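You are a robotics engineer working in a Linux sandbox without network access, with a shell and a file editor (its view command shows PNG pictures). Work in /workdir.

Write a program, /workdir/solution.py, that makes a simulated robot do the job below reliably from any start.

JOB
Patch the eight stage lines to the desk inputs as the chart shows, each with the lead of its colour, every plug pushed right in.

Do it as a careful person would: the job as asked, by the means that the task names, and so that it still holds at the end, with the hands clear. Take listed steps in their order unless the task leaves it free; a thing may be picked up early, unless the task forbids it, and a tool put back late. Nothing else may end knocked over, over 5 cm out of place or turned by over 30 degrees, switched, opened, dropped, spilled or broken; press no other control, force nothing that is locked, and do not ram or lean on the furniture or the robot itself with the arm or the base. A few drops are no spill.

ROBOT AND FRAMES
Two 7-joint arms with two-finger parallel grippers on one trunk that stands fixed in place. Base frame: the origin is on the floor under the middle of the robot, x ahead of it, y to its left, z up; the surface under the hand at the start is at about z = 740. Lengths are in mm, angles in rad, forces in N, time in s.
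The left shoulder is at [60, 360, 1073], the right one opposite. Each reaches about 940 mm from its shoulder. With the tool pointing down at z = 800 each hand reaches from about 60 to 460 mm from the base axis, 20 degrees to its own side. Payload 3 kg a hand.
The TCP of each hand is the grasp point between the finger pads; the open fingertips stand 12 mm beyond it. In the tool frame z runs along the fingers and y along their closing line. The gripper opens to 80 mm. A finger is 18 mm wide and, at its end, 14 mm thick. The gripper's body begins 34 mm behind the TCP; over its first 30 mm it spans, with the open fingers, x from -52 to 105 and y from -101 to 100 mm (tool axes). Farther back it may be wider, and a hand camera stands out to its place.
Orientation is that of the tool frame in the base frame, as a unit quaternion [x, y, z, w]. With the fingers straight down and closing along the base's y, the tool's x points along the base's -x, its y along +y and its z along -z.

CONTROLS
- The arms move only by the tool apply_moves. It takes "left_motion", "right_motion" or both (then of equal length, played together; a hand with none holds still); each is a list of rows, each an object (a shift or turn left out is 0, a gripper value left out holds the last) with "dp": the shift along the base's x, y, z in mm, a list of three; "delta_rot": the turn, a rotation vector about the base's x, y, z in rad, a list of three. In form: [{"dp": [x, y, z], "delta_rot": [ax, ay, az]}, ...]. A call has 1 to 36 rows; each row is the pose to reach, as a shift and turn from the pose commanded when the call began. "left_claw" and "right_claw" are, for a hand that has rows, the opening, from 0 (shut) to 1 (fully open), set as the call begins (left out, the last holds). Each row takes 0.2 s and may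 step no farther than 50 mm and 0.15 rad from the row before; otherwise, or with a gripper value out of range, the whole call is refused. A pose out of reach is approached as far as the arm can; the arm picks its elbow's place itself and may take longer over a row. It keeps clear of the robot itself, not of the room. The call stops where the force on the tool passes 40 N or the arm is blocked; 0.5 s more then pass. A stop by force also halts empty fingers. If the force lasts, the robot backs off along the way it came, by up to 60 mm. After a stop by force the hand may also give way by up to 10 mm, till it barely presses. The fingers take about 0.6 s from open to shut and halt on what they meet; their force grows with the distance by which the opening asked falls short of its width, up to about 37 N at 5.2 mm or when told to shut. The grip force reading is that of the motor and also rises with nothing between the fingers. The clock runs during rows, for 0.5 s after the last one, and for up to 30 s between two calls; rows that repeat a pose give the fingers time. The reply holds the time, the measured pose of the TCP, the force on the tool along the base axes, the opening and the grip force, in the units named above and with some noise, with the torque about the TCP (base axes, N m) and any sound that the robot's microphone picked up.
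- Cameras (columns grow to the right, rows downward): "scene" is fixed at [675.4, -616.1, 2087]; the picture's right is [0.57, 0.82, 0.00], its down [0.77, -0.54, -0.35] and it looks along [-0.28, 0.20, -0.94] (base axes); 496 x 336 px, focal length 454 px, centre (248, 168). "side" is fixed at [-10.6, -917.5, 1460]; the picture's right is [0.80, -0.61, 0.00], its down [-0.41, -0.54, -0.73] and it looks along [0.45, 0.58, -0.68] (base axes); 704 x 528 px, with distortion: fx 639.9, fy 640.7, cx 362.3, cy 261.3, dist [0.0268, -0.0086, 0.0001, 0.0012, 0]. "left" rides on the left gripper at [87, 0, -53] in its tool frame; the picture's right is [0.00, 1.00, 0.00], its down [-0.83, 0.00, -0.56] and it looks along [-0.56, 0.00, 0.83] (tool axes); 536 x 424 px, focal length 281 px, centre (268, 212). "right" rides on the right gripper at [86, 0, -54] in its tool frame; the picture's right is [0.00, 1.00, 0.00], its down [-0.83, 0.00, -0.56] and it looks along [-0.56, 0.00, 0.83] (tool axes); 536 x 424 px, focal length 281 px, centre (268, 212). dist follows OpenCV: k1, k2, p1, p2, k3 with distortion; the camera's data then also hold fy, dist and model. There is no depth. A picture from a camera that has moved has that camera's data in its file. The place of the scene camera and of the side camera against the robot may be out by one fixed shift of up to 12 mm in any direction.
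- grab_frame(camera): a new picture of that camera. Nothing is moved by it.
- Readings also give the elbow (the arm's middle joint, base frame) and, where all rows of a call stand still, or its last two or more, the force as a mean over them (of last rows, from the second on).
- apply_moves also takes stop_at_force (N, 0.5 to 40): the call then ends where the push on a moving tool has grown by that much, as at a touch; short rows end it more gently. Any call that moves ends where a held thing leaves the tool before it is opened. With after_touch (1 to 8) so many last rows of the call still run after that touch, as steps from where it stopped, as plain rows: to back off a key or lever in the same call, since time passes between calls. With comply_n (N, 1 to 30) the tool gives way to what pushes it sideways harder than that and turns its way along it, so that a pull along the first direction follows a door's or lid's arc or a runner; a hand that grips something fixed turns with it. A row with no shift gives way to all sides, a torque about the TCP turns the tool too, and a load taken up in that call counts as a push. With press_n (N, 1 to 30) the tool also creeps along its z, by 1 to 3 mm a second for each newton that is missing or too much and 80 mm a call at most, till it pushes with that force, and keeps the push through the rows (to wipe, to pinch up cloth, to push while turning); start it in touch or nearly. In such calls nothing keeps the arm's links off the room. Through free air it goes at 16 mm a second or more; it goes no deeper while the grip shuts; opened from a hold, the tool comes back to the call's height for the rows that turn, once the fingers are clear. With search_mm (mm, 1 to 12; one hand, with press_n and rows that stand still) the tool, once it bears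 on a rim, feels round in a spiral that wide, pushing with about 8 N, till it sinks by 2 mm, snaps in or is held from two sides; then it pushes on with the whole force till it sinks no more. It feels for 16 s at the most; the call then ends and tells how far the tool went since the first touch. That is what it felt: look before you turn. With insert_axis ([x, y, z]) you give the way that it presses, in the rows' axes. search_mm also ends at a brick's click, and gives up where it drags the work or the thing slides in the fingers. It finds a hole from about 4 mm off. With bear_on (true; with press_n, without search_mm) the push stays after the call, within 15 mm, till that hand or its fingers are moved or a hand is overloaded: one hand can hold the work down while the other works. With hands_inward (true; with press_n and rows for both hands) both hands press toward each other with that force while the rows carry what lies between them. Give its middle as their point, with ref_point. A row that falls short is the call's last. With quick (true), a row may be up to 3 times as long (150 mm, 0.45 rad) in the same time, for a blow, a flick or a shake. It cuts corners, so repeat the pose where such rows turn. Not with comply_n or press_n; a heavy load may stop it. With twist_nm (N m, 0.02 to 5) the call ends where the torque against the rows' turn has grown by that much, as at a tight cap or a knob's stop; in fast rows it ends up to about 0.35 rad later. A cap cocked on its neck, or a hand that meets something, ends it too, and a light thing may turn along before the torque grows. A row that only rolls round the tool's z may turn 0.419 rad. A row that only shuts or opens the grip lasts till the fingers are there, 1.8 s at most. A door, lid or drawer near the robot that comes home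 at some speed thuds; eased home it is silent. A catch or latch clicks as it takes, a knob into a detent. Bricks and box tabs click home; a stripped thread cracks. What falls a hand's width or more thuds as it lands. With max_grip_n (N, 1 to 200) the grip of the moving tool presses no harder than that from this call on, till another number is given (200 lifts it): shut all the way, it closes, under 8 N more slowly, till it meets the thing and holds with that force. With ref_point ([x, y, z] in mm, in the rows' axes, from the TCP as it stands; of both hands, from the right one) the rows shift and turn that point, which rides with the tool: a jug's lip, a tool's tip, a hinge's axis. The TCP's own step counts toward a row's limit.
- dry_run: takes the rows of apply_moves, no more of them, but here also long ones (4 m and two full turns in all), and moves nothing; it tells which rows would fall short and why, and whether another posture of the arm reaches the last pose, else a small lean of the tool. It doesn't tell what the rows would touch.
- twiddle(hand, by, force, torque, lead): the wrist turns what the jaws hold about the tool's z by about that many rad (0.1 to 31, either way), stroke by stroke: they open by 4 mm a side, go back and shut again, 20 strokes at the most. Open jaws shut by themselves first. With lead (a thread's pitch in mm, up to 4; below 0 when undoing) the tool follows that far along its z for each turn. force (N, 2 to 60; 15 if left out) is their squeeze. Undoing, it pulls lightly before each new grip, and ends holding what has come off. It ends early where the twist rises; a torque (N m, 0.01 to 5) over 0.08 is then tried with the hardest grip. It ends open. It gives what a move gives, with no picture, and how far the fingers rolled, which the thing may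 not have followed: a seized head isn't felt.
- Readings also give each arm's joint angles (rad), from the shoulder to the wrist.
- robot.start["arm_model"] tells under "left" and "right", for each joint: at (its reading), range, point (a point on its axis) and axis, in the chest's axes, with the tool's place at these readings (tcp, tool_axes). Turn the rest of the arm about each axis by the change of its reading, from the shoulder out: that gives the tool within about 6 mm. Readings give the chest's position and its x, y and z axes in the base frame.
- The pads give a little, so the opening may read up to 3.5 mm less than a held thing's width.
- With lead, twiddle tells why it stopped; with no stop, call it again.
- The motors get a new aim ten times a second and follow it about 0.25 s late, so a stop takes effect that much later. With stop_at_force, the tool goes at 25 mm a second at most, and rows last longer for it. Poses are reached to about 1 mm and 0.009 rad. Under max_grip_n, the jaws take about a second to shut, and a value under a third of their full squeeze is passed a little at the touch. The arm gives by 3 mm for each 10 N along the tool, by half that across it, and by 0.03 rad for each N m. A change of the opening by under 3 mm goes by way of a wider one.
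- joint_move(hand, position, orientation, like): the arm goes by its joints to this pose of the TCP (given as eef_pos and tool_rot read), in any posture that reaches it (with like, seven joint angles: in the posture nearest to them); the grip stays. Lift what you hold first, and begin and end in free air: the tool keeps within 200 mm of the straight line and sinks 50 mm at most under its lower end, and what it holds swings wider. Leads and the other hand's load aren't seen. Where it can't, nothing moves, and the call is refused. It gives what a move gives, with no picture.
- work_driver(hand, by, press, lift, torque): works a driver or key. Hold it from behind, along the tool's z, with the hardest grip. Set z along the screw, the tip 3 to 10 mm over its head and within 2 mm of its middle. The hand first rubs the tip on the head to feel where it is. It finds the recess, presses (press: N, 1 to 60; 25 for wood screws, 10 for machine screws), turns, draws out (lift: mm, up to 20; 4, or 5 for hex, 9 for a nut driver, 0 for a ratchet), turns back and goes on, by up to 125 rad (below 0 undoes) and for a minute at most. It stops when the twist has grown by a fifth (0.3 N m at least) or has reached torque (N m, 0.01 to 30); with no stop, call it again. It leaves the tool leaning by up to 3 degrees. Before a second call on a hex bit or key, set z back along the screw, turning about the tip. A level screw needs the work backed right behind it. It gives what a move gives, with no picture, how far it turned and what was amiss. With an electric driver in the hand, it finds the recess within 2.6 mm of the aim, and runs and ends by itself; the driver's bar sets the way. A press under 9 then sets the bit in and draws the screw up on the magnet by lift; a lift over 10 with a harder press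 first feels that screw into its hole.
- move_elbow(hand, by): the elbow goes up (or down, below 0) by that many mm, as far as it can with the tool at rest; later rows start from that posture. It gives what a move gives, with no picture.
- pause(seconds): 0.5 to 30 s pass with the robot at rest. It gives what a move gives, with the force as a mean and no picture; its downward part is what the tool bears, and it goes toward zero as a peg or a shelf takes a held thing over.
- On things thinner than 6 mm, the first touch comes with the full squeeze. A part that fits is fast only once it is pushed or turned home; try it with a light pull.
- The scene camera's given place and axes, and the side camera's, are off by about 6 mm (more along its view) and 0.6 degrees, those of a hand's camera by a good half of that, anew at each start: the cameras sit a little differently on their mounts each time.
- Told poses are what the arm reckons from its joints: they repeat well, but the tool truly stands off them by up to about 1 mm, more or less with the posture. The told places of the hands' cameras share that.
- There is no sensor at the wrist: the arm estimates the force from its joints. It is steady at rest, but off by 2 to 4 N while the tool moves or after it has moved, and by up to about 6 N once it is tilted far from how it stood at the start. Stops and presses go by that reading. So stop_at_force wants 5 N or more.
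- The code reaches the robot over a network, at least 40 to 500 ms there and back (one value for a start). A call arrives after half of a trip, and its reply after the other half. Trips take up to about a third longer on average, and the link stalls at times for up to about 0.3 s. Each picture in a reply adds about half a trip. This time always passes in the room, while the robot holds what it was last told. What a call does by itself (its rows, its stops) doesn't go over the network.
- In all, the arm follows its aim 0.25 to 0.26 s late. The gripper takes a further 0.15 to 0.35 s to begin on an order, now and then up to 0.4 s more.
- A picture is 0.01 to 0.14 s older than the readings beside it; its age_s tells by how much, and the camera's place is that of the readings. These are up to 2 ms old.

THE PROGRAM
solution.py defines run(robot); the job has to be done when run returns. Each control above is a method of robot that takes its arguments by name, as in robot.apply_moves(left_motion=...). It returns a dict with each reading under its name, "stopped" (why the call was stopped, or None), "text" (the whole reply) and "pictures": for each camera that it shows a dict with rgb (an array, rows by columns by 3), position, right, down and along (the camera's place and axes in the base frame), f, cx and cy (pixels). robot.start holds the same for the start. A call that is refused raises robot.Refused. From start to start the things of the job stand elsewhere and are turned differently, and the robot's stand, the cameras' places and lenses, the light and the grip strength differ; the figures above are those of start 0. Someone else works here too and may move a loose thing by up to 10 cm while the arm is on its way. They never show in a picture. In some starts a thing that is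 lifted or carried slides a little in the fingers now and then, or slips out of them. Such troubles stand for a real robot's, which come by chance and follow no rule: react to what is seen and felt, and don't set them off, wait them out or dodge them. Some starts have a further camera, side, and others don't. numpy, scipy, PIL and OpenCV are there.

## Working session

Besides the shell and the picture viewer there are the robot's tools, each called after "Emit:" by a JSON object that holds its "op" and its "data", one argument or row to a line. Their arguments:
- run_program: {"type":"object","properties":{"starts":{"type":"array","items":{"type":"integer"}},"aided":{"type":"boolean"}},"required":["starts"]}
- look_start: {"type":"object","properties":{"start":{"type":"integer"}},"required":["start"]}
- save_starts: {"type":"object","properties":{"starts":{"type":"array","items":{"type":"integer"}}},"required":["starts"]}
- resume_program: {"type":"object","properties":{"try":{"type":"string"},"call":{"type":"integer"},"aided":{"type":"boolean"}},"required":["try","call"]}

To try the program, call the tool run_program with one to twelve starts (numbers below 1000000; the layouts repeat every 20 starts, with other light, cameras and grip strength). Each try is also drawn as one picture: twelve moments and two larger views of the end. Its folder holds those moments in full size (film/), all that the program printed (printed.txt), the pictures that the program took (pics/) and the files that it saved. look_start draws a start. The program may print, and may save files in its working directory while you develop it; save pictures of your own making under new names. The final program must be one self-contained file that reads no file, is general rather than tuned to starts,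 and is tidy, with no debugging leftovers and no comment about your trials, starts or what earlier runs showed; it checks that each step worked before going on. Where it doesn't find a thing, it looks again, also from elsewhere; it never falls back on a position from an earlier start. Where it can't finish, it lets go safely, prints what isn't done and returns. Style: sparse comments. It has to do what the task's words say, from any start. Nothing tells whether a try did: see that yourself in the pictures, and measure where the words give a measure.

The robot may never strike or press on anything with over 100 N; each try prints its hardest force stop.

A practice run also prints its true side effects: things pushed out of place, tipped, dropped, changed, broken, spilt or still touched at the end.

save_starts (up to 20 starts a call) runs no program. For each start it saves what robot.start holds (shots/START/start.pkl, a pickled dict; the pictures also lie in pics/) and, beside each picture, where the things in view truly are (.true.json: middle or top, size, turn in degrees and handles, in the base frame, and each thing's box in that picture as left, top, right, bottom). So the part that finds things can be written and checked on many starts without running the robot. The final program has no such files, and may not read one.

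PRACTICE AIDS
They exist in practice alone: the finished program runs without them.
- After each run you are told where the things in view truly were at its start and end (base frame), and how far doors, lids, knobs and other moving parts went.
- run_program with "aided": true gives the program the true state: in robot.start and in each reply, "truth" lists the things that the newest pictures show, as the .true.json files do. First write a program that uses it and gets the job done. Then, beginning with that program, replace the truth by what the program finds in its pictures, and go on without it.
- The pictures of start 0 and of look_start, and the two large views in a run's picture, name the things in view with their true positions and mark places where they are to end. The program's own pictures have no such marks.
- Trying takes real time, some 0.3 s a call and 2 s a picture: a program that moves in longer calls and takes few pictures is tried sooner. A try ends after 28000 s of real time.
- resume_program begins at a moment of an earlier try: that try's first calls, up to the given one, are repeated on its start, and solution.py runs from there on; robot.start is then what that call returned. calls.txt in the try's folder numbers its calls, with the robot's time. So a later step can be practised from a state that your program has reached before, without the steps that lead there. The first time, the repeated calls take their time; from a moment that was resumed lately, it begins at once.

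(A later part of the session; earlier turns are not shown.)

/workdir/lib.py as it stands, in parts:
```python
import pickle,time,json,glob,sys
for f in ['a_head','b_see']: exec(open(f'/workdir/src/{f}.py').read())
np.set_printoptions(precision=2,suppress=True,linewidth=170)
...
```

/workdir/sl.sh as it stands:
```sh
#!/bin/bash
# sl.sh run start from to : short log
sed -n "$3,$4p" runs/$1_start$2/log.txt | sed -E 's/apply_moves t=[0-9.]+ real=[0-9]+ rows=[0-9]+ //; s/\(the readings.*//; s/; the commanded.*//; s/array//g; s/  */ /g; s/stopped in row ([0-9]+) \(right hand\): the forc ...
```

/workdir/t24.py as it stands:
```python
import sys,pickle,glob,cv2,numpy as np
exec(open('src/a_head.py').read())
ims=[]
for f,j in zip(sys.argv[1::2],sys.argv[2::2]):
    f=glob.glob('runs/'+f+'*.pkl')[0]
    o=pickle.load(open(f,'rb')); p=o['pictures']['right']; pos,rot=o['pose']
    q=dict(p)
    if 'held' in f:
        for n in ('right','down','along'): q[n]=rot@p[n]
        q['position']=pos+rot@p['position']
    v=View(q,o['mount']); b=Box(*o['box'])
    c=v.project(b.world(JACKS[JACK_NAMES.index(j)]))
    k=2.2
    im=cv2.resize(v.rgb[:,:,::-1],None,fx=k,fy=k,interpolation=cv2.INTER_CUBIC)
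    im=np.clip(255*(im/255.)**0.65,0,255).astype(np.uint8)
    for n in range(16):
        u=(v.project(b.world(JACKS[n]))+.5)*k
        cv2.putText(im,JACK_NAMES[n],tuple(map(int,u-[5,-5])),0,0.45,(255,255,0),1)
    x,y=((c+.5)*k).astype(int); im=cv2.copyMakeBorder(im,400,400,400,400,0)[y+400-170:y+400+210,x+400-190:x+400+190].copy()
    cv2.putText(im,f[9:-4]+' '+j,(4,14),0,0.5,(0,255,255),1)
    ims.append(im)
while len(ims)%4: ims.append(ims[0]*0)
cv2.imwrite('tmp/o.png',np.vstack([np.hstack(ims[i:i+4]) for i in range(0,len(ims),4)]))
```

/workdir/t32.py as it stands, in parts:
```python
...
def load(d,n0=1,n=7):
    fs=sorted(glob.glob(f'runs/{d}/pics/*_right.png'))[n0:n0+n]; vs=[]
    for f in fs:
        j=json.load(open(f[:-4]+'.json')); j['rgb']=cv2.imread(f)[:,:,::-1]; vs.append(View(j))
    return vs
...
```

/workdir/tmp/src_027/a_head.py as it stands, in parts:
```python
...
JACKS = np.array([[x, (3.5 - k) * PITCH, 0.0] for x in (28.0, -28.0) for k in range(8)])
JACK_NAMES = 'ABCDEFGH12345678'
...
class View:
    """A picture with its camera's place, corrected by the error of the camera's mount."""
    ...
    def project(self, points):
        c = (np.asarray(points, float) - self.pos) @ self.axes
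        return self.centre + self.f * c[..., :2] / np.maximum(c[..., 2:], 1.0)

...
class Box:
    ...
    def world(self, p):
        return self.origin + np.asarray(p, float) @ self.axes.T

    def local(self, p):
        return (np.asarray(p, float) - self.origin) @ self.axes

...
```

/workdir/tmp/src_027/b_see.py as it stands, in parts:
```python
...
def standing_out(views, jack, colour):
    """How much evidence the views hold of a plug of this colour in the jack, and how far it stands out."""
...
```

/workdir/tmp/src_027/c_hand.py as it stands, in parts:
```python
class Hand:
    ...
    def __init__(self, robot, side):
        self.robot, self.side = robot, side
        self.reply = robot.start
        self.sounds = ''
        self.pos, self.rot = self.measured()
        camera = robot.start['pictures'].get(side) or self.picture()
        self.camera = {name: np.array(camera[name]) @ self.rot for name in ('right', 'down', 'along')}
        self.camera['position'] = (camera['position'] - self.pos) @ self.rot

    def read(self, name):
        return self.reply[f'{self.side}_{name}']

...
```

```bash
cd /workdir && cat > t40.py <<'E'
import re,glob,sys
rows=[]
for d in sorted(glob.glob('runs/02[5-7]_*')):
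    L=open(d+'/log.txt').read().split('\n')
    hist={}; cur=[]; 
    for i,l in enumerate(L):
        if l.startswith('pushed'):
            m=re.match(r'pushed (\w+) \[\s*(\S+)\s+(\S+)\s+(\S+)\s*\] \[(.*)\]',l)
            F=float(m.group(5).split(',')[2])
            cur.append((m.group(1)[0],float(m.group(4)),F))
        if l.startswith('TROUBLE') or 'TROUBLE' in l: cur=[]
        if l.startswith('in '):
            hist[l.split()[1]]=(cur,l.split()[2]); cur=[]
    st={}
    ins=False
    for l in L:
        if '===== inspection' in l: ins=True
        if ins and 'stands' in l:
            p=l.split(); st.setdefault(p[1],[]).append((float(p[2]),float(p[3])))
    for j,(c,s) in hist.items():
        rows.append((d[5:],j,c,s,st.get(j)))
for r in rows:
    c=r[2]
    if len(c)>1 or c[-1][0]=='F' or c[-1][2]>23 or any(l>=2.5 and e>0 for e,l in r[4] or []): print(r)
import numpy as np
a=np.array([r[4][0] for r in rows if r[4]])
print(len(a))
for lo,hi in ((0,0.01),(0.01,0.5),(0.5,0.7),(0.7,1.0),(1,2),(2,10)):
    b=a[(a[:,0]>=lo)&(a[:,0]<hi)][:,1]
    print(lo,hi,len(b),dict(zip(*[x.tolist() for x in np.unique(b,return_counts=True)])))
E
python3 t40.py
```

```text
('025_start58', '8', [('T', 30.6, 23.7)], 'True', [(1.06, 1.0)])
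('025_start58', '6', [('T', 30.7, 23.2)], 'True', [(1.69, 1.0)])
('025_start60', '8', [('T', 31.6, 23.3)], 'True', [(4.27, 1.0)])
('025_start60', '6', [('T', 30.1, 23.2)], 'True', [(1.33, 1.5)])
('025_start60', '3', [('T', 30.4, 24.3)], 'True', [(1.63, 0.5)])
('025_start60', 'D', [('F', 30.8, 27.1), ('F', 30.1, 26.5), ('F', 28.2, 29.5), ('T', 32.5, 15.3)], 'True', [(0.28, 1.5)])
('025_start60', '2', [('T', 30.8, 30.4)], 'True', [(1.07, -0.5)])
('025_start60', 'A', [('T', 34.1, 24.3)], 'True', [(0.97, 1.0)])
('025_start61', '8', [('T', 31.4, 23.4)], 'True', [(1.93, 0.5)])
('025_start61', 'D', [('F', 29.2, 29.0), ('T', 30.9, 18.9)], 'True', [(0.56, 1.0)])
('025_start62', '8', [('T', 30.6, 29.2)], 'True', [(0.97, 1.5)])
('025_start62', 'E', [('T', 28.9, 27.5)], 'True', [(0.58, 1.5)])
('025_start62', '6', [('T', 30.3, 25.0)], 'True', [(4.04, 0.0)])
('025_start62', 'A', [('T', 29.7, 24.9)], 'True', [(1.03, 1.5), (0.7, 0.0)])
('025_start63', '6', [('T', 29.6, 24.8)], 'True', [(1.57, 0.0)])
('025_start63', 'D', [('F', 28.0, 30.7), ('F', 26.7, 26.0), ('T', 29.5, 19.2)], 'True', [(0.71, -3.0)])
('025_start64', 'G', [('F', 29.8, 24.3)], 'True', [(2.42, 1.0)])
('025_start65', '8', [('T', 30.4, 24.5)], 'True', [(1.29, 0.5)])
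('025_start65', 'G', [('F', 30.0, 29.5), ('F', 29.9, 26.6), ('T', 31.3, 16.0)], 'True', [(0.77, 0.5)])
('025_start65', '6', [('T', 30.8, 23.1)], 'True', [(3.12, -2.0)])
('025_start65', '3', [('F', 28.4, 25.8), ('F', 28.6, 24.4), ('T', 31.5, 18.2)], 'True', [(0.87, -1.5)])
('026_start66', 'F', [('F', 29.8, 26.0)], 'True', [(1.0, 0.5)])
('026_start67', '6', [('F', 22.7, -0.2)], 'True', [(2.22, 2.0)])
('026_start67', '5', [('T', 28.9, 21.9)], 'True', [(0.0, -4.0), (0.74, 3.0)])
('026_start68', 'D', [('F', 28.8, 26.0), ('F', 26.3, 28.1), ('F', 29.4, 24.4), ('F', 29.5, 28.9), ('F', 28.4, 27.2), ('F', 30.2, 26.7), ('T', 32.5, 23.6)], 'True', [(0.76, 0.0)])
('026_start70', '8', [('T', 30.4, 25.6)], 'True', [(2.69, 1.0)])
('026_start70', '7', [('T', 30.6, 24.8)], 'True', [(2.17, 0.5)])
('026_start70', 'F', [('F', 28.7, 24.1), ('T', 32.6, 11.5)], 'True', [(0.37, 0.5)])
('026_start71', 'D', [('T', 34.2, 7.5)], 'True', [(0.38, 8.5), (1.01, -0.5)])
('026_start73', '8', [('T', 28.3, 25.5)], 'True', [(2.52, 1.5)])
('026_start73', '7', [('T', 29.1, 24.3)], 'True', [(0.93, 1.5)])
('026_start73', '4', [('T', 29.3, 24.0)], 'True', [(1.54, 2.0)])
('026_start73', 'H', [('F', 29.6, 26.2)], 'True', [(2.42, -1.0)])
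('026_start73', '5', [('T', 29.3, 23.7)], 'True', [(1.15, 1.0)])
('026_start73', '3', [('T', 29.3, 23.1)], 'True', [(1.41, 1.0)])
('026_start73', 'D', [('F', 27.6, 23.2), ('T', 33.4, 11.1)], 'True', [(0.79, -1.5)])
('026_start74', '8', [('T', 30.0, 26.3)], 'True', [(2.66, 1.0)])
('026_start74', 'D', [('F', 30.9, 28.1), ('F', 28.3, 23.7), ('T', 30.8, 17.7)], 'True', [(0.57, 0.5)])
('026_start74', 'A', [('T', 30.6, 18.4)], 'True', [(0.72, 2.5), (0.68, -0.5)])
('026_start74', '1', [('T', 29.6, 22.5)], 'True', [(1.03, 3.5), (1.18, 1.0)])
('026_start75', 'H', [('F', 27.0, 7.3), ('T', 30.7, 22.7)], 'True', [(0.7, 1.0)])
('026_start75', '3', [('T', 31.7, 23.2)], 'True', [(1.52, 1.0)])
('027_start78', '8', [('T', 30.7, 23.1)], 'True', [(2.55, 0.5)])
('027_start78', 'G', [('F', 30.0, 25.3), ('T', 29.6, 18.1)], 'True', [(1.57, 0.5)])
('027_start79', '8', [('T', 30.2, 24.6)], 'True', [(5.34, 1.0)])
('027_start79', 'E', [('T', 31.8, 13.1)], 'True', [(0.64, 11.0), (0.0, -4.0)])
('027_start79', '5', [('F', 27.6, 25.1), ('F', 28.8, 25.4), ('F', 29.3, 26.7)], 'True', [(2.71, 3.5)])
('027_start79', 'C', [('F', 29.4, 30.0), ('T', 29.6, 21.2)], 'True', [(0.68, 1.0)])
('027_start79', 'D', [('F', 31.1, 23.5), ('F', 32.5, 26.8), ('T', 30.5, 23.4)], 'True', [(0.73, -0.5)])
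('027_start80', 'G', [('F', 26.7, 24.5), ('F', 26.8, 28.4), ('T', 29.4, 20.4)], 'True', [(2.28, 1.0)])
('027_start80', '7', [('T', 30.6, 26.1)], 'True', [(1.56, 0.0)])
('027_start80', 'D', [('F', 29.2, 29.6), ('F', 25.6, 5.3), ('T', 29.1, 21.8)], 'True', [(0.82, -2.0)])
('027_start81', 'H', [('T', 29.5, 26.5)], 'True', [(2.16, -1.0)])
('027_start82', '8', [('T', 31.0, 24.7)], 'True', [(1.09, 1.0)])
('027_start82', 'F', [('F', 28.9, 29.6)], 'True', [(1.78, -0.5)])
('027_start82', 'D', [('F', 31.1, 26.7), ('T', 32.5, 26.1)], 'True', [(1.11, 3.5)])
('027_start83', 'G', [('F', 27.6, 23.6), ('F', 28.4, 32.5)], 'True', [(2.28, 3.0)])
('027_start83', '7', [('T', 36.2, 15.5)], 'True', [(0.32, 6.5), (0.29, -1.5)])
('027_start83', '5', [('T', 29.4, 25.1)], 'True', [(0.79, -1.0)])
('027_start84', 'E', [('T', 28.9, 23.5)], 'True', [(0.96, 0.0)])
('027_start84', 'D', [('F', 35.3, 20.6)], 'True', [(1.46, 0.0)])
('027_start86', 'B', [('F', 30.1, 23.9), ('T', 33.2, 16.8)], 'True', [(0.94, -0.5)])
('027_start87', '8', [('T', 37.9, 24.0)], 'True', [(2.59, 1.0)])
('027_start87', '7', [('F', 35.1, 31.8)], 'True', [(0.57, 1.0), (0.36, 1.0)])
('027_start92', '5', [('T', 31.7, 24.2)], 'True', [(2.6, -2.5)])
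496
0 0.01 15 {-4.0: 15}
0.01 0.5 21 {-4.0: 2, -3.5: 2, -3.0: 2, -2.0: 1, -1.5: 1, -1.0: 2, -0.5: 2, 0.0: 3, 0.5: 1, 1.0: 1, 1.5: 2, 6.5: 1, 8.5: 1}
0.5 0.7 18 {-2.5: 1, -1.0: 2, -0.5: 2, 0.0: 2, 0.5: 2, 1.0: 4, 1.5: 4, 11.0: 1}
0.7 1.0 163 {-3.5: 6, -3.0: 7, -2.5: 4, -2.0: 5, -1.5: 5, -1.0: 6, -0.5: 34, 0.0: 35, 0.5: 30, 1.0: 17, 1.5: 8, 2.0: 5, 2.5: 1}
1 2 189 {-4.0: 2, -3.5: 2, -3.0: 2, -2.5: 3, -2.0: 2, -1.5: 1, -1.0: 11, -0.5: 27, 0.0: 47, 0.5: 45, 1.0: 25, 1.5: 17, 2.0: 3, 3.5: 2}
2 10 90 {-3.5: 2, -3.0: 3, -2.5: 1, -2.0: 3, -1.5: 2, -1.0: 5, -0.5: 2, 0.0: 19, 0.5: 27, 1.0: 19, 1.5: 4, 2.0: 1, 3.0: 1, 3.5: 1}
```

```bash
cd /workdir && grep -n -E "^(pushed|in |entered|=====|n[0-9]+_(blocked|swept))" runs/027_start83/log.txt | sed -E 's/array//g; s/  */ /g' | cut -c1-130 | head -14; W=170 ./sl.sh 027 83 70 112; grep -E "stands|^pushed|^in " runs/026_start71/log.txt | tr '\n' ';' | sed -E 's/  */ /g'
```

```text
11:===== white
39:entered 11.1
41:pushed True [ 1.3 -0.5 30.7] [-7.0, -1.2, 21.9]
42:in 8 True
74:entered 10.9
76:pushed False [ 1.6 -2.5 27.6] [-3.6, 0.4, 23.6]
81:n009_blocked []
89:entered 10.4
92:pushed False [ 2.2 -2.3 28.4] [-1.6, -0.6, 32.5]
97:in G True
101:===== blue
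130:entered 4.0
134:pushed True [ 1.5 0.3 36.2] [-3.9, 0.2, 15.5]
135:in 7 True
n008_held [('white', '', 'hd', 0, 'sl', -86, 0.6)] [3.5 -1.3 58.7] -4.0
 box 1.0 0.58 [-0.8 0.2 0. ] 0.09
 #66 p=[26.6 -86.2 66. ] F=[-0.6, -1.0, 0.6] w=12.9
 #67 p=[27.6 -85.1 47.9] F=[0.7, 2.6, 1.7] w=12.9
entered 10.9
 #68 p=[28.6 -84.5 31.1] F=[-3.6, 0.4, 23.6] w=12.9
pushed False [1.6 -2.5 27.6] [-3.6, 0.4, 23.6]
 #69 p=[26.5 -85.7 31.3] F=[1.0, -0.7, -0.4] w=20.1
 #70 p=[26.2 -85.6 34.3] F=[0.9, -1.0, 0.1] w=20.1
 #71 p=[27.4 -85.2 34.9] F=[1.8, -0.3, -0.3] w=12.9
 #72 p=[28.5 -84.8 31.5] F=[-0.7, -1.1, 20.5] w=12.9
n009_blocked []
 #74 p=[26.3 -85.8 75.6] F=[0.4, -0.4, -0.7] w=12.9
 #75 p=[28.3 -84.6 145.6] F=[0.5, -1.3, -0.4] w=12.9
 #76 p=[28.6 -85.5 84.1] F=[0.4, -0.5, 0.8] w=12.9
n010_held [('white', '', 'hd', 0, 'sl', -90, 0.42)] [-0.1 -1.1 58.3] -0.1
 box 0.92 0.73 [-1.4 0.2 0. ] -0.23
 #78 p=[26.4 -86.3 65.6] F=[0.3, -1.1, -1.9] w=12.9
 #79 p=[27.1 -85.6 47.8] F=[1.6, 0.2, 3.4] w=12.9
entered 10.4
 #80 p=[28.9 -85. 30.2] F=[-2.1, -0.2, 21.1] w=12.9
 #81 p=[28.9 -84.6 29.8] F=[-1.6, -0.6, 32.5] w=12.9
pushed False [2.2 -2.3 28.4] [-1.6, -0.6, 32.5]
 #82 p=[28.7 -84.8 31.4] F=[0.2, -0.7, 1.5] w=20.1
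 #83 p=[28.3 -85.6 25.7] F=[3.3, 1.7, 7.7] w=20.1
 #84 p=[28. -85.5 25. ] F=[3.4, 2.2, 5.7] w=13.3
 #85 p=[28.3 -85.2 24.6] F=[-0.9, 1.0, 4.2] w=13.3 heard: snap stop4 F
in G True
 #86 p=[29.2 -84.8 25.9] F=[-0.2, 0.6, 3.2] w=20.1
 #87 p=[40. -89.7 68.2] F=[0.3, -0.7, -1.1] w=20.1
 #88 p=[39.8 -89.8 168.9] F=[0.2, -0.6, -0.3] w=20.1
===== blue
 #89 p=[40.8 234.5 169.2] F=[-0.2, -0.7, 0.6] w=79.9
 box 0.5 0.98 [-0.8 -1.3 0. ] -0.37
n011_lead [('blue', ([78., 234., -41.]), 'hd', -90, 'sl', 1, 0.6), ('blue', ([116., 234., -41.]), 'hd', -87, 'sl', 1, 0.6)]
 #91 p=[78.3 241.1 168.6] F=[0.6, -1.3, -0.7] w=42.2
 #92 p=[78. 240.6 77.7] F=[0.0, -0.2, 0.4] w=42.2
n012_side []
 #94 p=[78.6 240.8 78.1] F=[1.2, -0.7, -0.8] w=42.2
n013_pick [('blue', ([78., 235., -41.]), 'hd', -90, 'sl', -1, 0.61)]
 #96 dry every row is in reach
grip 0.6 [78.4 241.1 -35.6] [-89.7 -0.5 26. ]
 #97 p=[79. 241.2 -36. ] F=[-1.0, -0.2, 3.3] w=26.2
pushed True [-1. 0.4 31.6] [0.9, -4.0, 16.9];in 8 True;pushed True [-0.7 -0.2 33.4] [-6.7, -0.1, 19.0];in G True;pushed True [-0.3 0.2 32.6] [0.0, -3.9, 15.2];in 7 True;pushed True [-0.8 -0.1 37. ] [-8.7, 1.7, 20.4];in E True;pushed True [ 1.4 0.7 30.1] [-1.4, -2.2, 19.0];in 4 True;pushed True [ 1.8 -0.3 31.2] [-5.0, -2.9, 16.1];in F True;pushed True [-1.7 0. 32.7] [4.4, -3.6, 13.3];in 6 True;pushed True [-1.1 -0.7 40. ] [-5.7, 3.2, 16.3];in H True;pushed True [-1.6 0.1 31.6] [4.5, -4.4, 12.0];in 5 True;pushed True [ 0.7 0.2 32.2] [-3.6, -2.7, 13.1];in C True;pushed True [-1.2 1. 33.3] [-0.1, -7.9, 16.3];in 3 True;pushed True [ 0.4 0.3 34.2] [-3.5, -1.3, 7.5];in D True;pushed True [-1.2 0.8 32.7] [0.7, -5.5, 12.2];in 2 True;pushed True [-2. -0.2 34.5] [-3.8, 0.8, 15.8];in A True;pushed True [ 0.2 0.2 32.2] [0.1, -4.1, 11.6];in 1 True;pushed True [-0.1 -0.6 34.2] [-8.0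, -0.8, 17.5];in B True; stands A 1.04 1.5; stands B 0.93 1.0; stands D 0.38 8.5; stands H 1.11 -0.5; stands 1 1.71 1.0; stands 2 0.87 0.5; stands 3 0.94 -0.5; stands 5 2.11 1.5; stands 6 2.53 1.0; stands 8 2.5 0.5; stands C 0.0 -4.0; stands D 1.01 -0.5; stands E 0.95 0.5; stands F 1.09 2.0; stands G 3.21 0.0; stands 4 1.26 -0.5; stands 7 0.79 0.5;
```

```bash
cd /workdir && python3 t30.py 027 78 79 80 81 82 83
```

```text
(no output)
```

View /workdir/tmp/o.png

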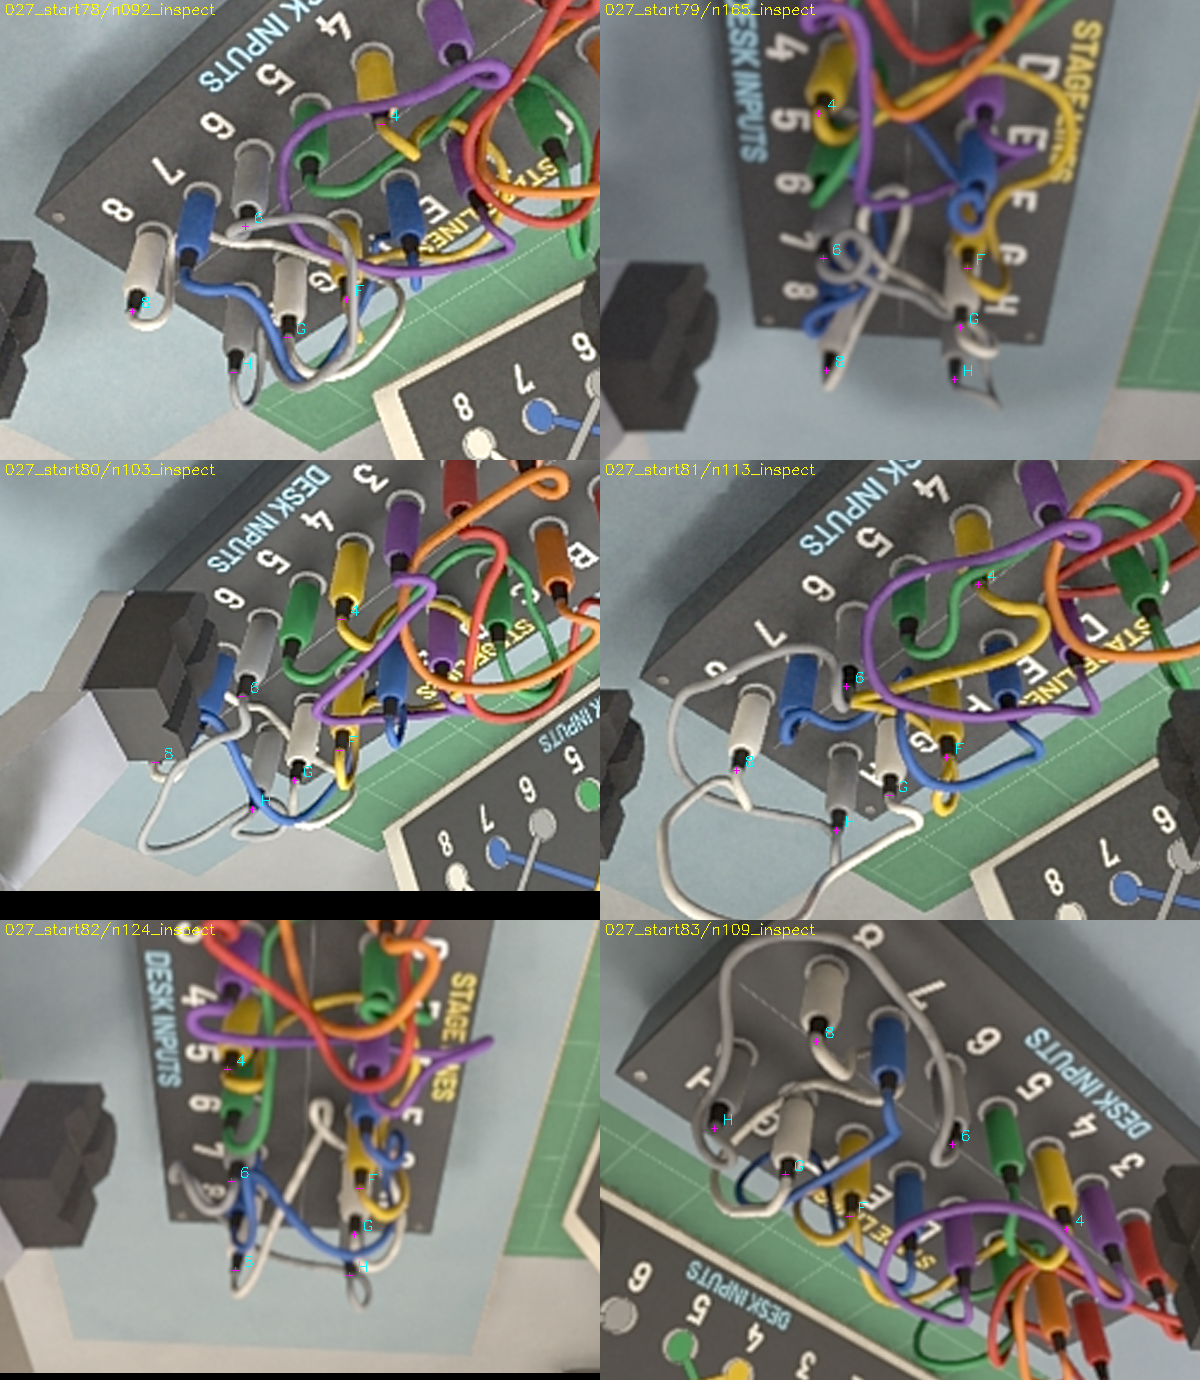

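```bash
cd /workdir && sed -n 88,100p runs/027_start83/log.txt | cut -c1-420; echo; sed -n 503,513p runs/027_start79/log.txt | cut -c1-420; echo;  grep -n "^in D" runs/027_start82/log.txt
```

```text
    #79 apply_moves t=186.4 real=411 rows=1 p=[ 27.1 -85.6  47.8] F=[1.6, 0.2, 3.4] w=12.9 q=[0.7, 0.2, -0.5, 2.6, 0.2, 0.4, -2.7]
entered 10.4
    #80 apply_moves t=188.7 real=417 rows=8 p=[ 28.9 -85.   30.2] F=[-2.1, -0.2, 21.1] w=12.9 q=[0.7, 0.2, -0.4, 2.6, 0.3, 0.4, -2.7]
    #81 apply_moves t=189.9 real=421 rows=2 p=[ 28.9 -84.6  29.8] F=[-1.6, -0.6, 32.5] w=12.9 q=[0.7, 0.2, -0.4, 2.6, 0.3, 0.4, -2.7]
pushed False [ 2.2 -2.3 28.4] [-1.6, -0.6, 32.5]
    #82 apply_moves t=193.1 real=430 rows=4 p=[ 28.7 -84.8  31.4] F=[0.2, -0.7, 1.5] w=20.1 q=[0.7, 0.2, -0.4, 2.6, 0.2, 0.4, -2.7]
    #83 apply_moves t=194.0 real=432 rows=1 p=[ 28.3 -85.6  25.7] F=[3.3, 1.7, 7.7] w=20.1 q=[0.7, 0.2, -0.4, 2.6, 0.3, 0.4, -2.7]
    #84 apply_moves t=195.6 real=437 rows=3 p=[ 28.  -85.5  25. ] F=[3.4, 2.2, 5.7] w=13.3 q=[0.7, 0.2, -0.4, 2.6, 0.3, 0.4, -2.7]
    #85 apply_moves t=197.1 real=442 rows=4 p=[ 28.3 -85.2  24.6] F=[-0.9, 1.0, 4.2] w=13.3 q=[0.7, 0.2, -0.4, 2.6, 0.3, 0.4, -2.7] heard: snap stopped in row 4 (right hand): the force on the tool changed by as much as was asked; the commanded pose now lies on the row's line, as far along as the tool got
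in G True
    #86 apply_moves t=199.5 real=448 rows=4 p=[ 29.2 -84.8  25.9] F=[-0.2, 0.6, 3.2] w=20.1 q=[0.7, 0.2, -0.4, 2.6, 0.3, 0.4, -2.7]
    #87 apply_moves t=202.2 real=454 rows=2 p=[ 40.  -89.7  68.2] F=[0.3, -0.7, -1.1] w=20.1 q=[0.7, 0.1, -0.5, 2.6, 0.1, 0.5, -2.7]
    #88 apply_moves t=207.0 real=458 rows=3 p=[ 39.8 -89.8 168.9] F=[0.2, -0.6, -0.3] w=20.1 q=[0.7, -0.1, -0.5, 2.5, -0.1, 0.8, -2.5]

entered 9.4
    #400 apply_moves t=1036.2 real=2225 rows=8 p=[-27.  -17.4  32.3] F=[-3.0, -0.5, 26.7] w=12.6 q=[-1.2, -1.0, 1.8, 2.6, 1.4, 0.9, -0.2]
pushed False [ 0.5 -0.7 29.3] [-3.0, -0.5, 26.7]
    #401 apply_moves t=1037.8 real=2232 rows=4 p=[-27.6 -18.   31.7] F=[-1.3, -2.1, 2.7] w=19.4 q=[-1.2, -1.0, 1.8, 2.6, 1.4, 0.9, -0.2]
    #402 apply_moves t=1038.8 real=2237 rows=1 p=[-27.6 -17.5  33.5] F=[-0.5, -3.0, 0.8] w=19.4 q=[-1.2, -1.0, 1.8, 2.6, 1.4, 0.9, -0.2]
    #403 apply_moves t=1040.6 real=2245 rows=3 p=[-27.7 -17.1  34. ] F=[-1.5, -2.6, 1.2] w=12.6 q=[-1.2, -1.0, 1.7, 2.6, 1.4, 0.9, -0.2]
    #404 apply_moves t=1042.3 real=2254 rows=4 p=[-27.  -17.3  33.9] F=[-1.8, -0.5, 6.7] w=12.6 q=[-1.2, -1.0, 1.8, 2.6, 1.4, 0.9, -0.2] heard: snap stopped in row 4 (right hand): the force on the tool changed by as much as was asked; the commanded pose now lies on the row's line, as far along as the tool got
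in 5 True
    #405 apply_moves t=1044.6 real=2263 rows=4 p=[-27.1 -17.7  34. ] F=[-1.4, -2.1, 0.7] w=19.4 q=[-1.2, -1.0, 1.7, 2.6, 1.4, 0.9, -0.2]
    #406 apply_moves t=1047.4 real=2274 rows=2 p=[-37.9 -12.9  76. ] F=[0.7, -0.5, -0.4] w=19.7 q=[-1.0, -1.0, 1.6, 2.7, 1.3, 1.0, -0.1]
    #407 apply_moves t=1051.9 real=2284 rows=2 p=[-38.8 -13.1 167.6] F=[-0.1, -0.1, 0.0] w=19.7 q=[-0.9, -1.0, 1.3, 2.7, 1.0, 1.2, -0.0]

666:in D True
```

```bash
cd /workdir && sed -n 78,90p runs/027_start83/calls.txt | cut -c1-400
```

```text
78 184.8 s apply_moves
79 186.4 s apply_moves
80 188.7 s apply_moves
81 189.9 s apply_moves
82 193.1 s apply_moves
83 194.0 s apply_moves
84 195.6 s apply_moves
85 197.1 s apply_moves
86 199.5 s apply_moves
87 202.2 s apply_moves
88 207.0 s apply_moves
89 212.0 s apply_moves
90 212.3 s grab_frame
```

```bash
cd /workdir && cat > t41.py <<'E'
import re,glob,sys
def z(l): 
    m=re.search(r'p=\[\s*(\S+)\s+(\S+)\s+(\S+?)\s*\] F=\[(.*?)\] w=(\S+)',l); return (float(m.group(3)),float(m.group(4).split(',')[2]),'S' if 'snap' in l else '', 'X' if 'stopped' in l else '') if m else None
for d in sorted(glob.glob('runs/02[4-7]_*')):
    L=open(d+'/log.txt').read().split('\n')
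    for i,l in enumerate(L):
        if l.startswith('pushed False'):
            nxt=[x for x in L[i+1:i+7]]
            if nxt[4].startswith('in '):
                print(d[5:],nxt[4],z(L[i-1]),'|',[z(x) for x in nxt[:4]],z(nxt[5]))
print()
for d in sorted(glob.glob('runs/027_*')):
    L=open(d+'/log.txt').read().split('\n')
    for i,l in enumerate(L):
        if l.startswith('pushed True') and z(L[i-1])[1]>23:
            print(d[5:],L[i+1],z(L[i-2]),z(L[i-1]),'|',z(L[i+2]))
E
python3 t41.py
```

```text
025_start64 in G True (31.2, 24.3, '', '') | [(31.0, -0.6, 'S', ''), (34.3, -1.5, '', ''), (34.3, -1.8, '', ''), (33.8, 0.5, '', 'X')] (33.8, -1.0, '', '')
026_start66 in F True (31.3, 26.0, '', '') | [(32.1, 1.6, 'S', ''), (35.3, 0.0, '', ''), (35.7, 0.5, '', ''), (35.3, 0.4, '', 'X')] (35.4, 0.9, '', '')
026_start67 in 6 True (34.6, -0.2, '', 'X') | [(35.3, 0.4, '', ''), (36.0, 0.3, '', ''), (36.5, 4.4, '', ''), (28.7, 13.7, 'S', '')] (30.2, -0.4, '', '')
026_start73 in H True (34.4, 26.2, '', '') | [(34.0, 1.1, '', ''), (34.2, 1.9, '', ''), (34.2, 1.3, '', ''), (31.1, 1.7, 'S', 'X')] (31.2, 1.5, '', '')
026_start73 in D False (30.9, 24.0, '', '') | [(31.2, -0.1, '', ''), (34.6, -0.2, '', ''), (34.6, -0.5, '', ''), (34.3, 2.5, '', 'X')] (34.3, -0.7, '', '')
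027_start79 in 5 True (32.3, 26.7, '', '') | [(31.7, 2.7, '', ''), (33.5, 0.8, '', ''), (34.0, 1.2, '', ''), (33.9, 6.7, 'S', 'X')] (34.0, 0.7, '', '')
027_start82 in F True (32.0, 29.6, '', '') | [(33.8, -0.1, '', ''), (25.5, 8.1, '', ''), (25.5, 6.8, '', ''), (21.8, 24.2, 'S', '')] (16.4, 15.5, '', '')
027_start83 in G True (29.8, 32.5, '', '') | [(31.4, 1.5, '', ''), (25.7, 7.7, '', ''), (25.0, 5.7, '', ''), (24.6, 4.2, 'S', 'X')] (25.9, 3.2, '', '')
027_start84 in D True (30.4, 20.6, '', '') | [(30.5, 2.9, '', ''), (34.6, 0.5, '', ''), (34.7, 1.5, '', ''), (32.0, 18.9, 'S', '')] (32.1, 1.2, '', '')
027_start87 in 7 True (34.2, 31.8, '', '') | [(34.3, -0.4, '', ''), (34.4, -0.5, '', ''), (34.6, -0.2, '', ''), (32.0, 0.6, 'S', 'X')] (32.2, 0.0, '', '')

027_start78 in 8 True None (28.1, 23.1, 'S', '') | (27.1, 3.5, '', '')
027_start79 in 8 True None (28.7, 24.6, 'S', '') | (28.9, 1.1, '', '')
027_start79 in D True None (29.5, 23.4, 'S', '') | (28.7, 3.0, '', '')
027_start80 in 7 True (28.0, -0.4, 'S', 'X') (27.9, 26.1, '', '') | (27.8, 0.0, '', '')
027_start81 in H True None (30.4, 26.5, 'S', '') | (29.6, -1.3, '', '')
027_start82 in 8 True None (29.9, 24.7, 'S', '') | (29.5, 0.6, '', '')
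027_start82 in D True (33.6, 20.0, '', '') (32.1, 26.1, 'S', '') | (30.7, 0.6, '', '')
027_start83 in 5 True None (28.8, 25.1, 'S', '') | (29.0, 1.4, '', '')
027_start84 in E True (31.1, 3.7, 'S', 'X') (30.7, 23.5, '', '') | (30.8, 1.6, '', '')
027_start87 in 8 True (34.1, 18.8, '', '') (32.0, 24.0, 'S', '') | (31.8, -0.3, '', '')
027_start92 in 5 True None (27.1, 24.2, 'S', '') | (26.8, 4.6, '', '')
```

```bash
cd /workdir && cat > t42.py <<'E'
import sys,pickle,glob,cv2,re,numpy as np
for f in ('a_head','b_see'): exec(open(f'src/{f}.py').read())
COL={'A':'red','2':'red','B':'orange','1':'orange','C':'green','5':'green','D':'purple','3':'purple','E':'blue','7':'blue','F':'yellow','4':'yellow','G':'white','8':'white','H':'grey','6':'grey'}
ims=[]
for f in sorted(glob.glob('runs/02[5-7]_*/n*_blocked.pkl')):
    o=pickle.load(open(f,'rb')); v=View(o['pictures']['right'],o['mount']); b=Box(*o['box'])
    p=b.local(o['pose'][0]); j=int(np.argmin(np.linalg.norm(JACKS[:,:2]-p[:2],axis=1)))
    c=COL[JACK_NAMES[j]]
    e,l=standing_out([v],b.world(JACKS[j]),c)
    print(f[5:-12],JACK_NAMES[j],p.round(1),round(e,2),l)
    u=v.project(b.world(JACKS[j]+[0,0,15])).astype(int)
    im=cv2.resize(v.rgb[u[1]-60:u[1]+60,u[0]-40:u[0]+40,::-1],None,fx=2,fy=2,interpolation=cv2.INTER_CUBIC)
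    im=np.clip(255*(im/255.)**0.7,0,255).astype(np.uint8)
    cv2.putText(im,f'{f[14:16]} {JACK_NAMES[j]} {e:.2f} {l}',(2,12),0,0.45,(0,255,255),1)
    ims.append(im)
while len(ims)%10: ims.append(ims[0]*0)
cv2.imwrite('tmp/o.png',np.vstack([np.hstack(ims[i:i+10]) for i in range(0,len(ims),10)]))
E
python3 t42.py | awk '{printf "%s; ", $0} END {print ""}' | sed -E 's/  */ /g; s/02._start//g'
```

```text
60/n053 D [28.6 18. 34.9] 0.0 -4.0; 60/n055 D [28.6 17.1 34.1] 0.0 -4.0; 60/n058 D [29.3 17.9 33.6] 0.0 -4.0; 61/n056 D [28.8 17.2 35.8] 0.0 -4.0; 62/n053 7 [-28.1 -85. 41.2] 0.0 -4.0; 63/n018 E [ 27.2 -16.6 24.7] 0.0 -4.0; 63/n058 D [28.4 17.2 23.8] 0.0 -4.0; 63/n060 D [28.9 16.9 32.4] 0.0 -4.0; 65/n009 G [ 28.4 -83.3 34.2] 0.0 -4.0; 65/n011 G [ 28.2 -84.9 34.2] 0.0 -4.0; 65/n053 3 [-26.4 51.2 34.2] 0.0 -4.0; 65/n055 3 [-27. 51.6 34.2] 0.0 -4.0; 68/n059 D [28.6 15.7 26.1] 0.0 -4.0; 68/n061 D [28.8 16.1 30.9] 0.0 -4.0; 68/n064 D [28.7 16.7 32.8] 0.0 -4.0; 68/n067 D [29. 17.2 34.2] 0.0 -4.0; 68/n070 D [28.2 17.3 25.7] 0.0 -4.0; 68/n073 D [28.6 17.9 34.2] 0.0 -4.0; 70/n027 F [ 27.9 -49.5 33.6] 0.0 -4.0; 73/n057 D [29.3 16.5 28.5] 0.0 -4.0; 73/n059 D [27.2 18. 33.4] 0.53 2.5; 73/n062 D [29.2 17.4 33.8] 0.0 -4.0; 73/n065 D [31.6 18.2 33.8] 0.29 5.0; 73/n068 D [30.6 16.4 29.3] 0.0 -4.0; 73/n071 D [29.2 15.6 34.2] 0.0 -4.0; 73/n074 D [28.5 17. 34. ] 0.3 5.0; 73/n094 D [29.4 18.1 34.5] 0.0 -4.0; 74/n058 D [28.8 16.7 35.2] 0.0 -4.0; 74/n060 D [28.1 16.8 35. ] 0.49 2.5; 75/n009 G [ 28. -84. 34.4] 0.53 4.0; 75/n012 G [ 33.1 -81.8 26.7] 0.0 -4.0; 75/n043 H [ 28.5 -117.5 33.3] 0.36 2.5; 76/n077 1 [-32.1 141.3 25.7] 0.0 -4.0; 78/n009 G [ 28.8 -84.4 34.4] 0.0 -4.0; 79/n038 6 [-25.4 -51.6 35.6] 0.36 4.0; 79/n070 5 [-26.1 -17.5 32.2] 0.0 -4.0; 79/n072 5 [-26.4 -17.5 34.8] 0.59 4.0; 79/n079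 C [28.6 50.3 34.3] 0.0 -4.0; 79/n089 D [28.8 17.8 35.5] 0.0 -4.0; 79/n091 D [28.6 17.5 33.9] 0.0 -4.0; 80/n009 G [ 27.8 -84.4 35.5] 0.52 3.5; 80/n011 G [ 28. -84.3 33.3] 0.58 2.5; 80/n059 D [27.8 16.9 35.6] 0.0 -4.0; 80/n061 D [29. 16.2 33. ] 0.0 -4.0; 82/n056 D [28.8 16.6 35.1] 0.0 -4.0; 82/n058 D [28.5 17.5 33.6] 0.0 -4.0; 82/n061 D [29.4 17.6 34.2] 0.0 -4.0; 82/n064 D [31.1 17.8 33.5] 0.0 -4.0; 82/n067 D [28.8 17.2 33.9] 0.0 -4.0; 82/n070 D [30.1 18.7 34.3] 0.0 -4.0; 82/n073 D [29.1 17.2 34.3] 0.0 -4.0; 82/n083 D [29.9 16.8 34.5] 0.0 -4.0; 83/n009 G [ 28.5 -84.8 31.5] 0.0 -4.0; 86/n071 B [29. 85.8 34.3] 0.0 -4.0; 
```

View /workdir/tmp/o.png

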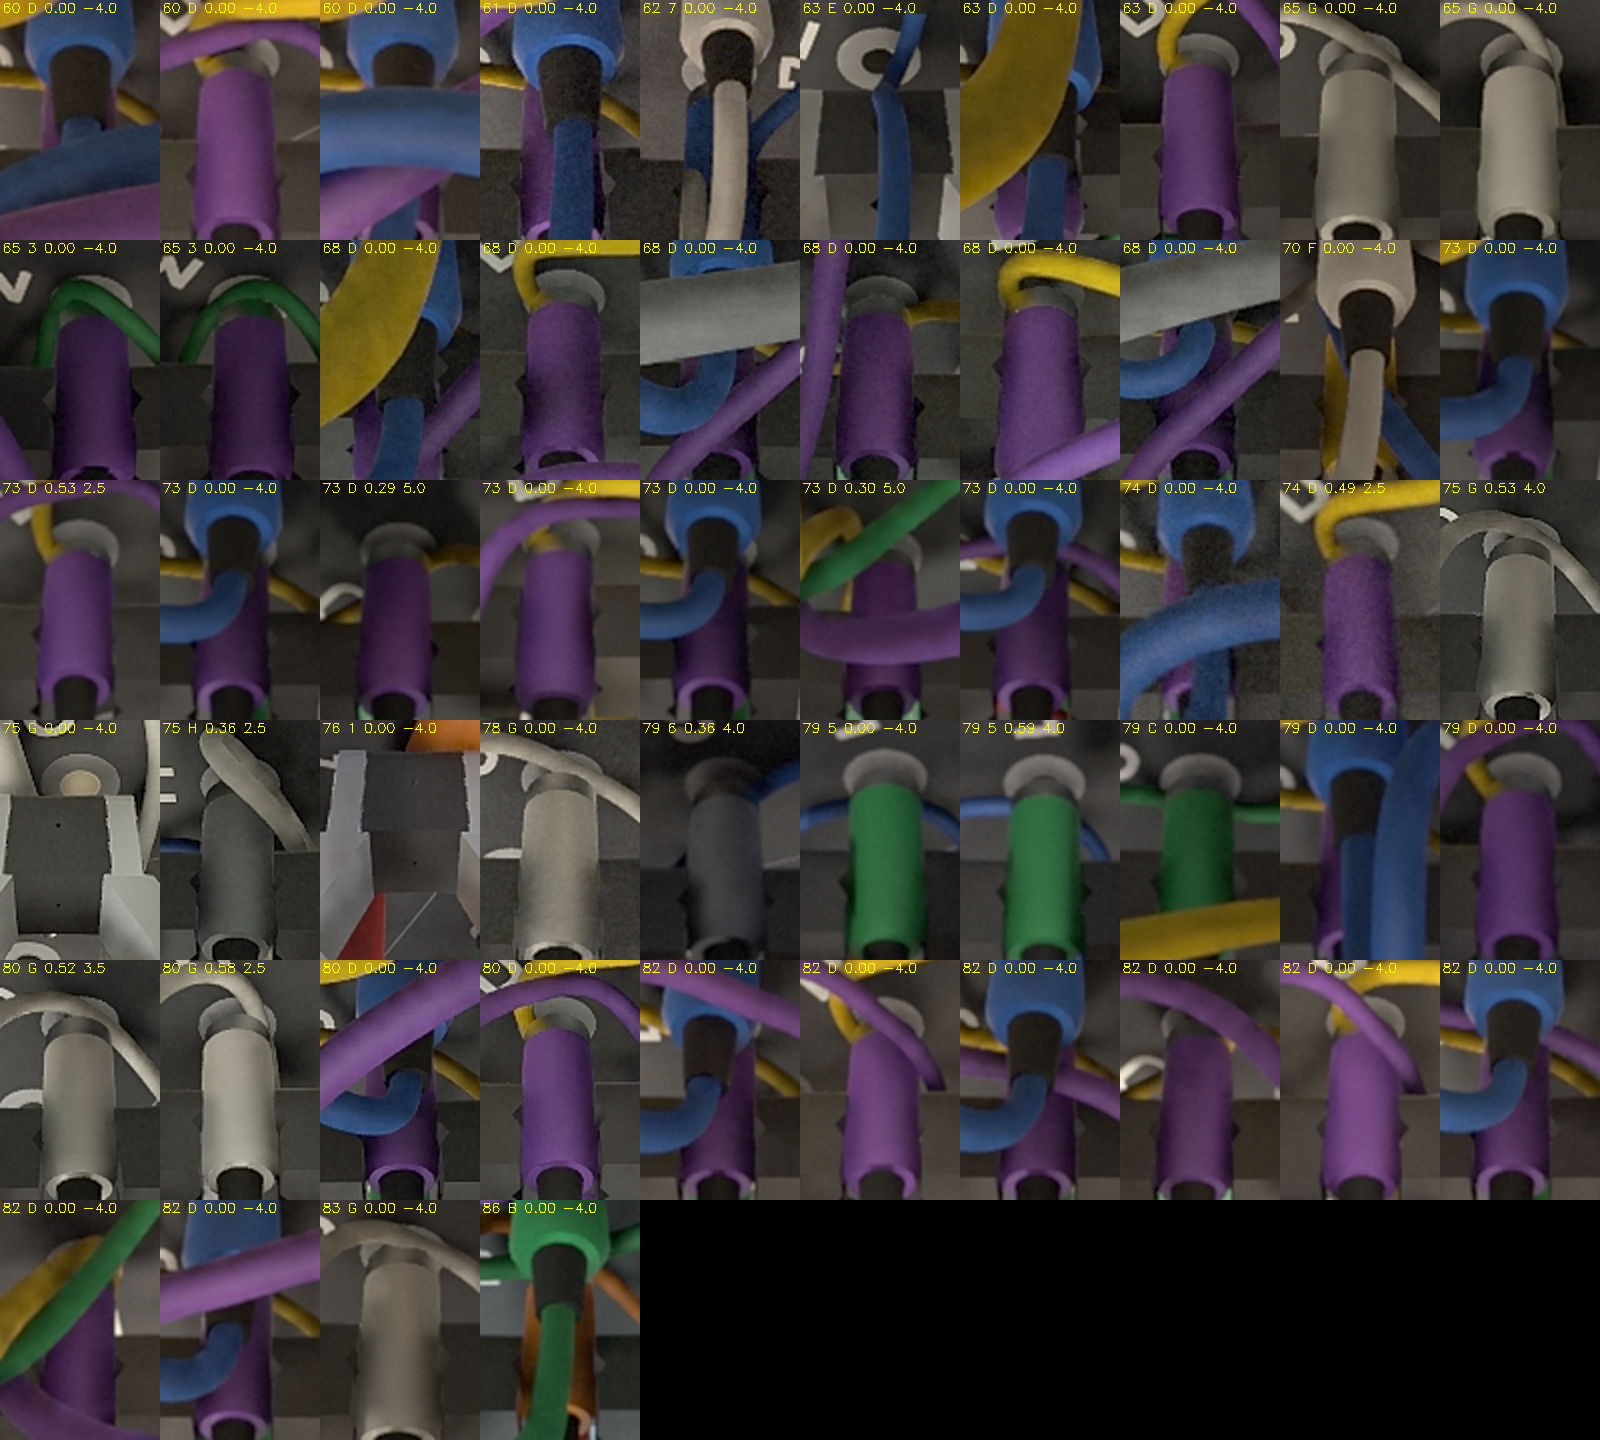

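```bash
cd /workdir && cat > t43.py <<'E'
import re,glob,sys
for d in sorted(glob.glob('runs/02[2-7]_*')):
    try: L=open(d+'/log.txt').read().split('\n')
    except: continue
    out=[]; n=0
    for l in L:
        if l.startswith('===== '): out.append('|')
        if '_blocked' in l: n+=1
        if 'TROUBLE' in l: out.append('!')
        if l.startswith('in '): out.append(l.split()[1]+('*'*n)+('' if 'True' in l else '?')); n=0
    print(d[5:],int(d.split('start')[1])%20,''.join(out))
E
python3 t43.py
```

```text
022_start52 12 |8G|7E|4F*|!!!!!!!!|5C|3D|2!A|1B||!!!!!!!!||!!!!!!!!|
022_start54 14 |8G|7E|4F|6H|5C|3D|2A|1B|
022_start55 15 |8G|7E|4!!!!!!!|6*H|!!!!!5!5|3D|2A|1B||!!!!!!!!|C||!!!!!!!!|
022_start57 17 |8!G|7E|4F|6H|5C*|3D|2A|1B|
023_start42 2 !!G
024_start41 1 !
025_start58 18 |8G|7E|4F|6H|5C|3D|2A|!1B|
025_start59 19 |8G|7E|4F|6H|5C|3D|2A|1B|
025_start60 0 |8G|7E|4F|6H|5C|3D***|2A|1B|
025_start61 1 |8G|7E|4F|6H|5C|3D*|2A|1B|
025_start62 2 |8G|7!!!!7!!!!7*E|4F|6H|5C|3D|2A|1B|
025_start63 3 |8G|7!E*|4F|6H|5C|3D**|2A|1B|
025_start64 4 |8G|7!E|4F|6H|5C|3D|2A|1B|
025_start65 5 |8G**|7E|4F|6H|5C|3**D|2A|1B|
026_start66 6 |8G|7E|4F|6H|5C|3D|2A|1B|
026_start67 7 |8G|7E|4F|6H|5C|3D|2A|1B|
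026_start68 8 |8!G|7E|4F|6H|5C|3D******|2A|1B|
026_start69 9 |8!G|7E|4F|6H|5C|3D|2A|1B|
026_start70 10 |8G|7E|4F*|!!!!6H|5C|!3!D|2A|1B|
026_start71 11 |8!G|7E|4F|6H|5C|3D|2A|1B|
026_start72 12 
026_start73 13 |8G|7!E|4F|6H|5C|3D*******?|2A|1BD*|
026_start74 14 |8!G|7E|4F|6H|5C|3D**|2A|1B|
026_start75 15 |8!G**|7E|4F|6H*|5C|3D|2A|1B|
026_start76 16 |8G|7E|4F|6!H|5C|!3!D|2A|!1*B|
026_start77 17 |8G|7!!!7E|4F|6H|5C|3D|2A|1B|
027_start78 18 |8G*|7E|4F|6H|5C|3D|2A|1B|
027_start79 19 |8G|!7E|4F|6*!!!6H|5**C*|3D**|2A|1B|
027_start80 0 |8G**|7E|4F|6H|5C|3D**|2A|1B|
027_start81 1 |8!!!8!G|7E|4F|6H|5C|3D|2A|1B|
027_start82 2 |8!G|7E|4F|6H|5C|3!D********|2A|1B|
027_start83 3 |8G*|7!E|4F|6H|5C|3D|2A|1B|
027_start84 4 |8!G|7E|4F|6H|5C|3D|2A|1B|
027_start85 5 |8G|7E|4F|6H|5C|3D|2A|1B|
027_start86 6 |8G|7!E|4F|6H|5C|3D|2A|1B*|
027_start87 7 |8!G|7E|4F|6H|5C|3D|2!A|1B|
027_start88 8 |8G|7E|4F|6H|5C|3D|2A|1B|
027_start92 12 |8G|7E|4F|6H|5C|3D|2!A|1B|
```

```bash
cd /workdir && ls runs/027_start82 | grep pkl | sed -n 50,86p | tr '\n' ' '; ls runs/026_start73 | grep pkl | sed -n 52,96p | tr '\n' ' '; python3 t24.py 027_start82/n055 D 027_start82/n057 D 027_start82/n059 D 027_start82/n060 D 027_start82/n062 D 027_start82/n063 D 027_start82/n065 D 027_start82/n066 D 027_start82/n068 D 027_start82/n069 D 027_start82/n071 D 027_start82/n072 D
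```

```text
n050_pick.pkl n051_held.pkl n052_partner.pkl n053_side.pkl n054_pick.pkl n055_held.pkl n056_blocked.pkl n057_held.pkl n058_blocked.pkl n059_held.pkl n060_swept.pkl n061_blocked.pkl n062_held.pkl n063_swept.pkl n064_blocked.pkl n065_held.pkl n066_swept.pkl n067_blocked.pkl n068_held.pkl n069_swept.pkl n070_blocked.pkl n071_held.pkl n072_swept.pkl n073_blocked.pkl n074_held.pkl n075_swept.pkl n076_held.pkl n077_held.pkl n078_TROUBLE.pkl n079_partner.pkl n080_side.pkl n081_pick.pkl n082_held.pkl n083_blocked.pkl n084_held.pkl n085_lead.pkl n086_side.pkl n052_held.pkl n053_partner.pkl n054_side.pkl n055_pick.pkl n056_held.pkl n057_blocked.pkl n058_held.pkl n059_blocked.pkl n060_held.pkl n061_swept.pkl n062_blocked.pkl n063_held.pkl n064_swept.pkl n065_blocked.pkl n066_held.pkl n067_swept.pkl n068_blocked.pkl n069_held.pkl n070_swept.pkl n071_blocked.pkl n072_held.pkl n073_swept.pkl n074_blocked.pkl n075_held.pkl n076_swept.pkl n077_lead.pkl n078_side.pkl n079_pick.pkl n080_held.pkl n081_partner.pkl n082_side.pkl n083_pick.pkl n084_held.pkl n085_lead.pkl n086_side.pkl n087_pick.pkl n088_held.pkl n089_partner.pkl n090_side.pkl n091_pick.pkl n092_held.pkl n093_held.pkl n094_blocked.pkl n095_held.pkl n096_snag.pkl 
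```

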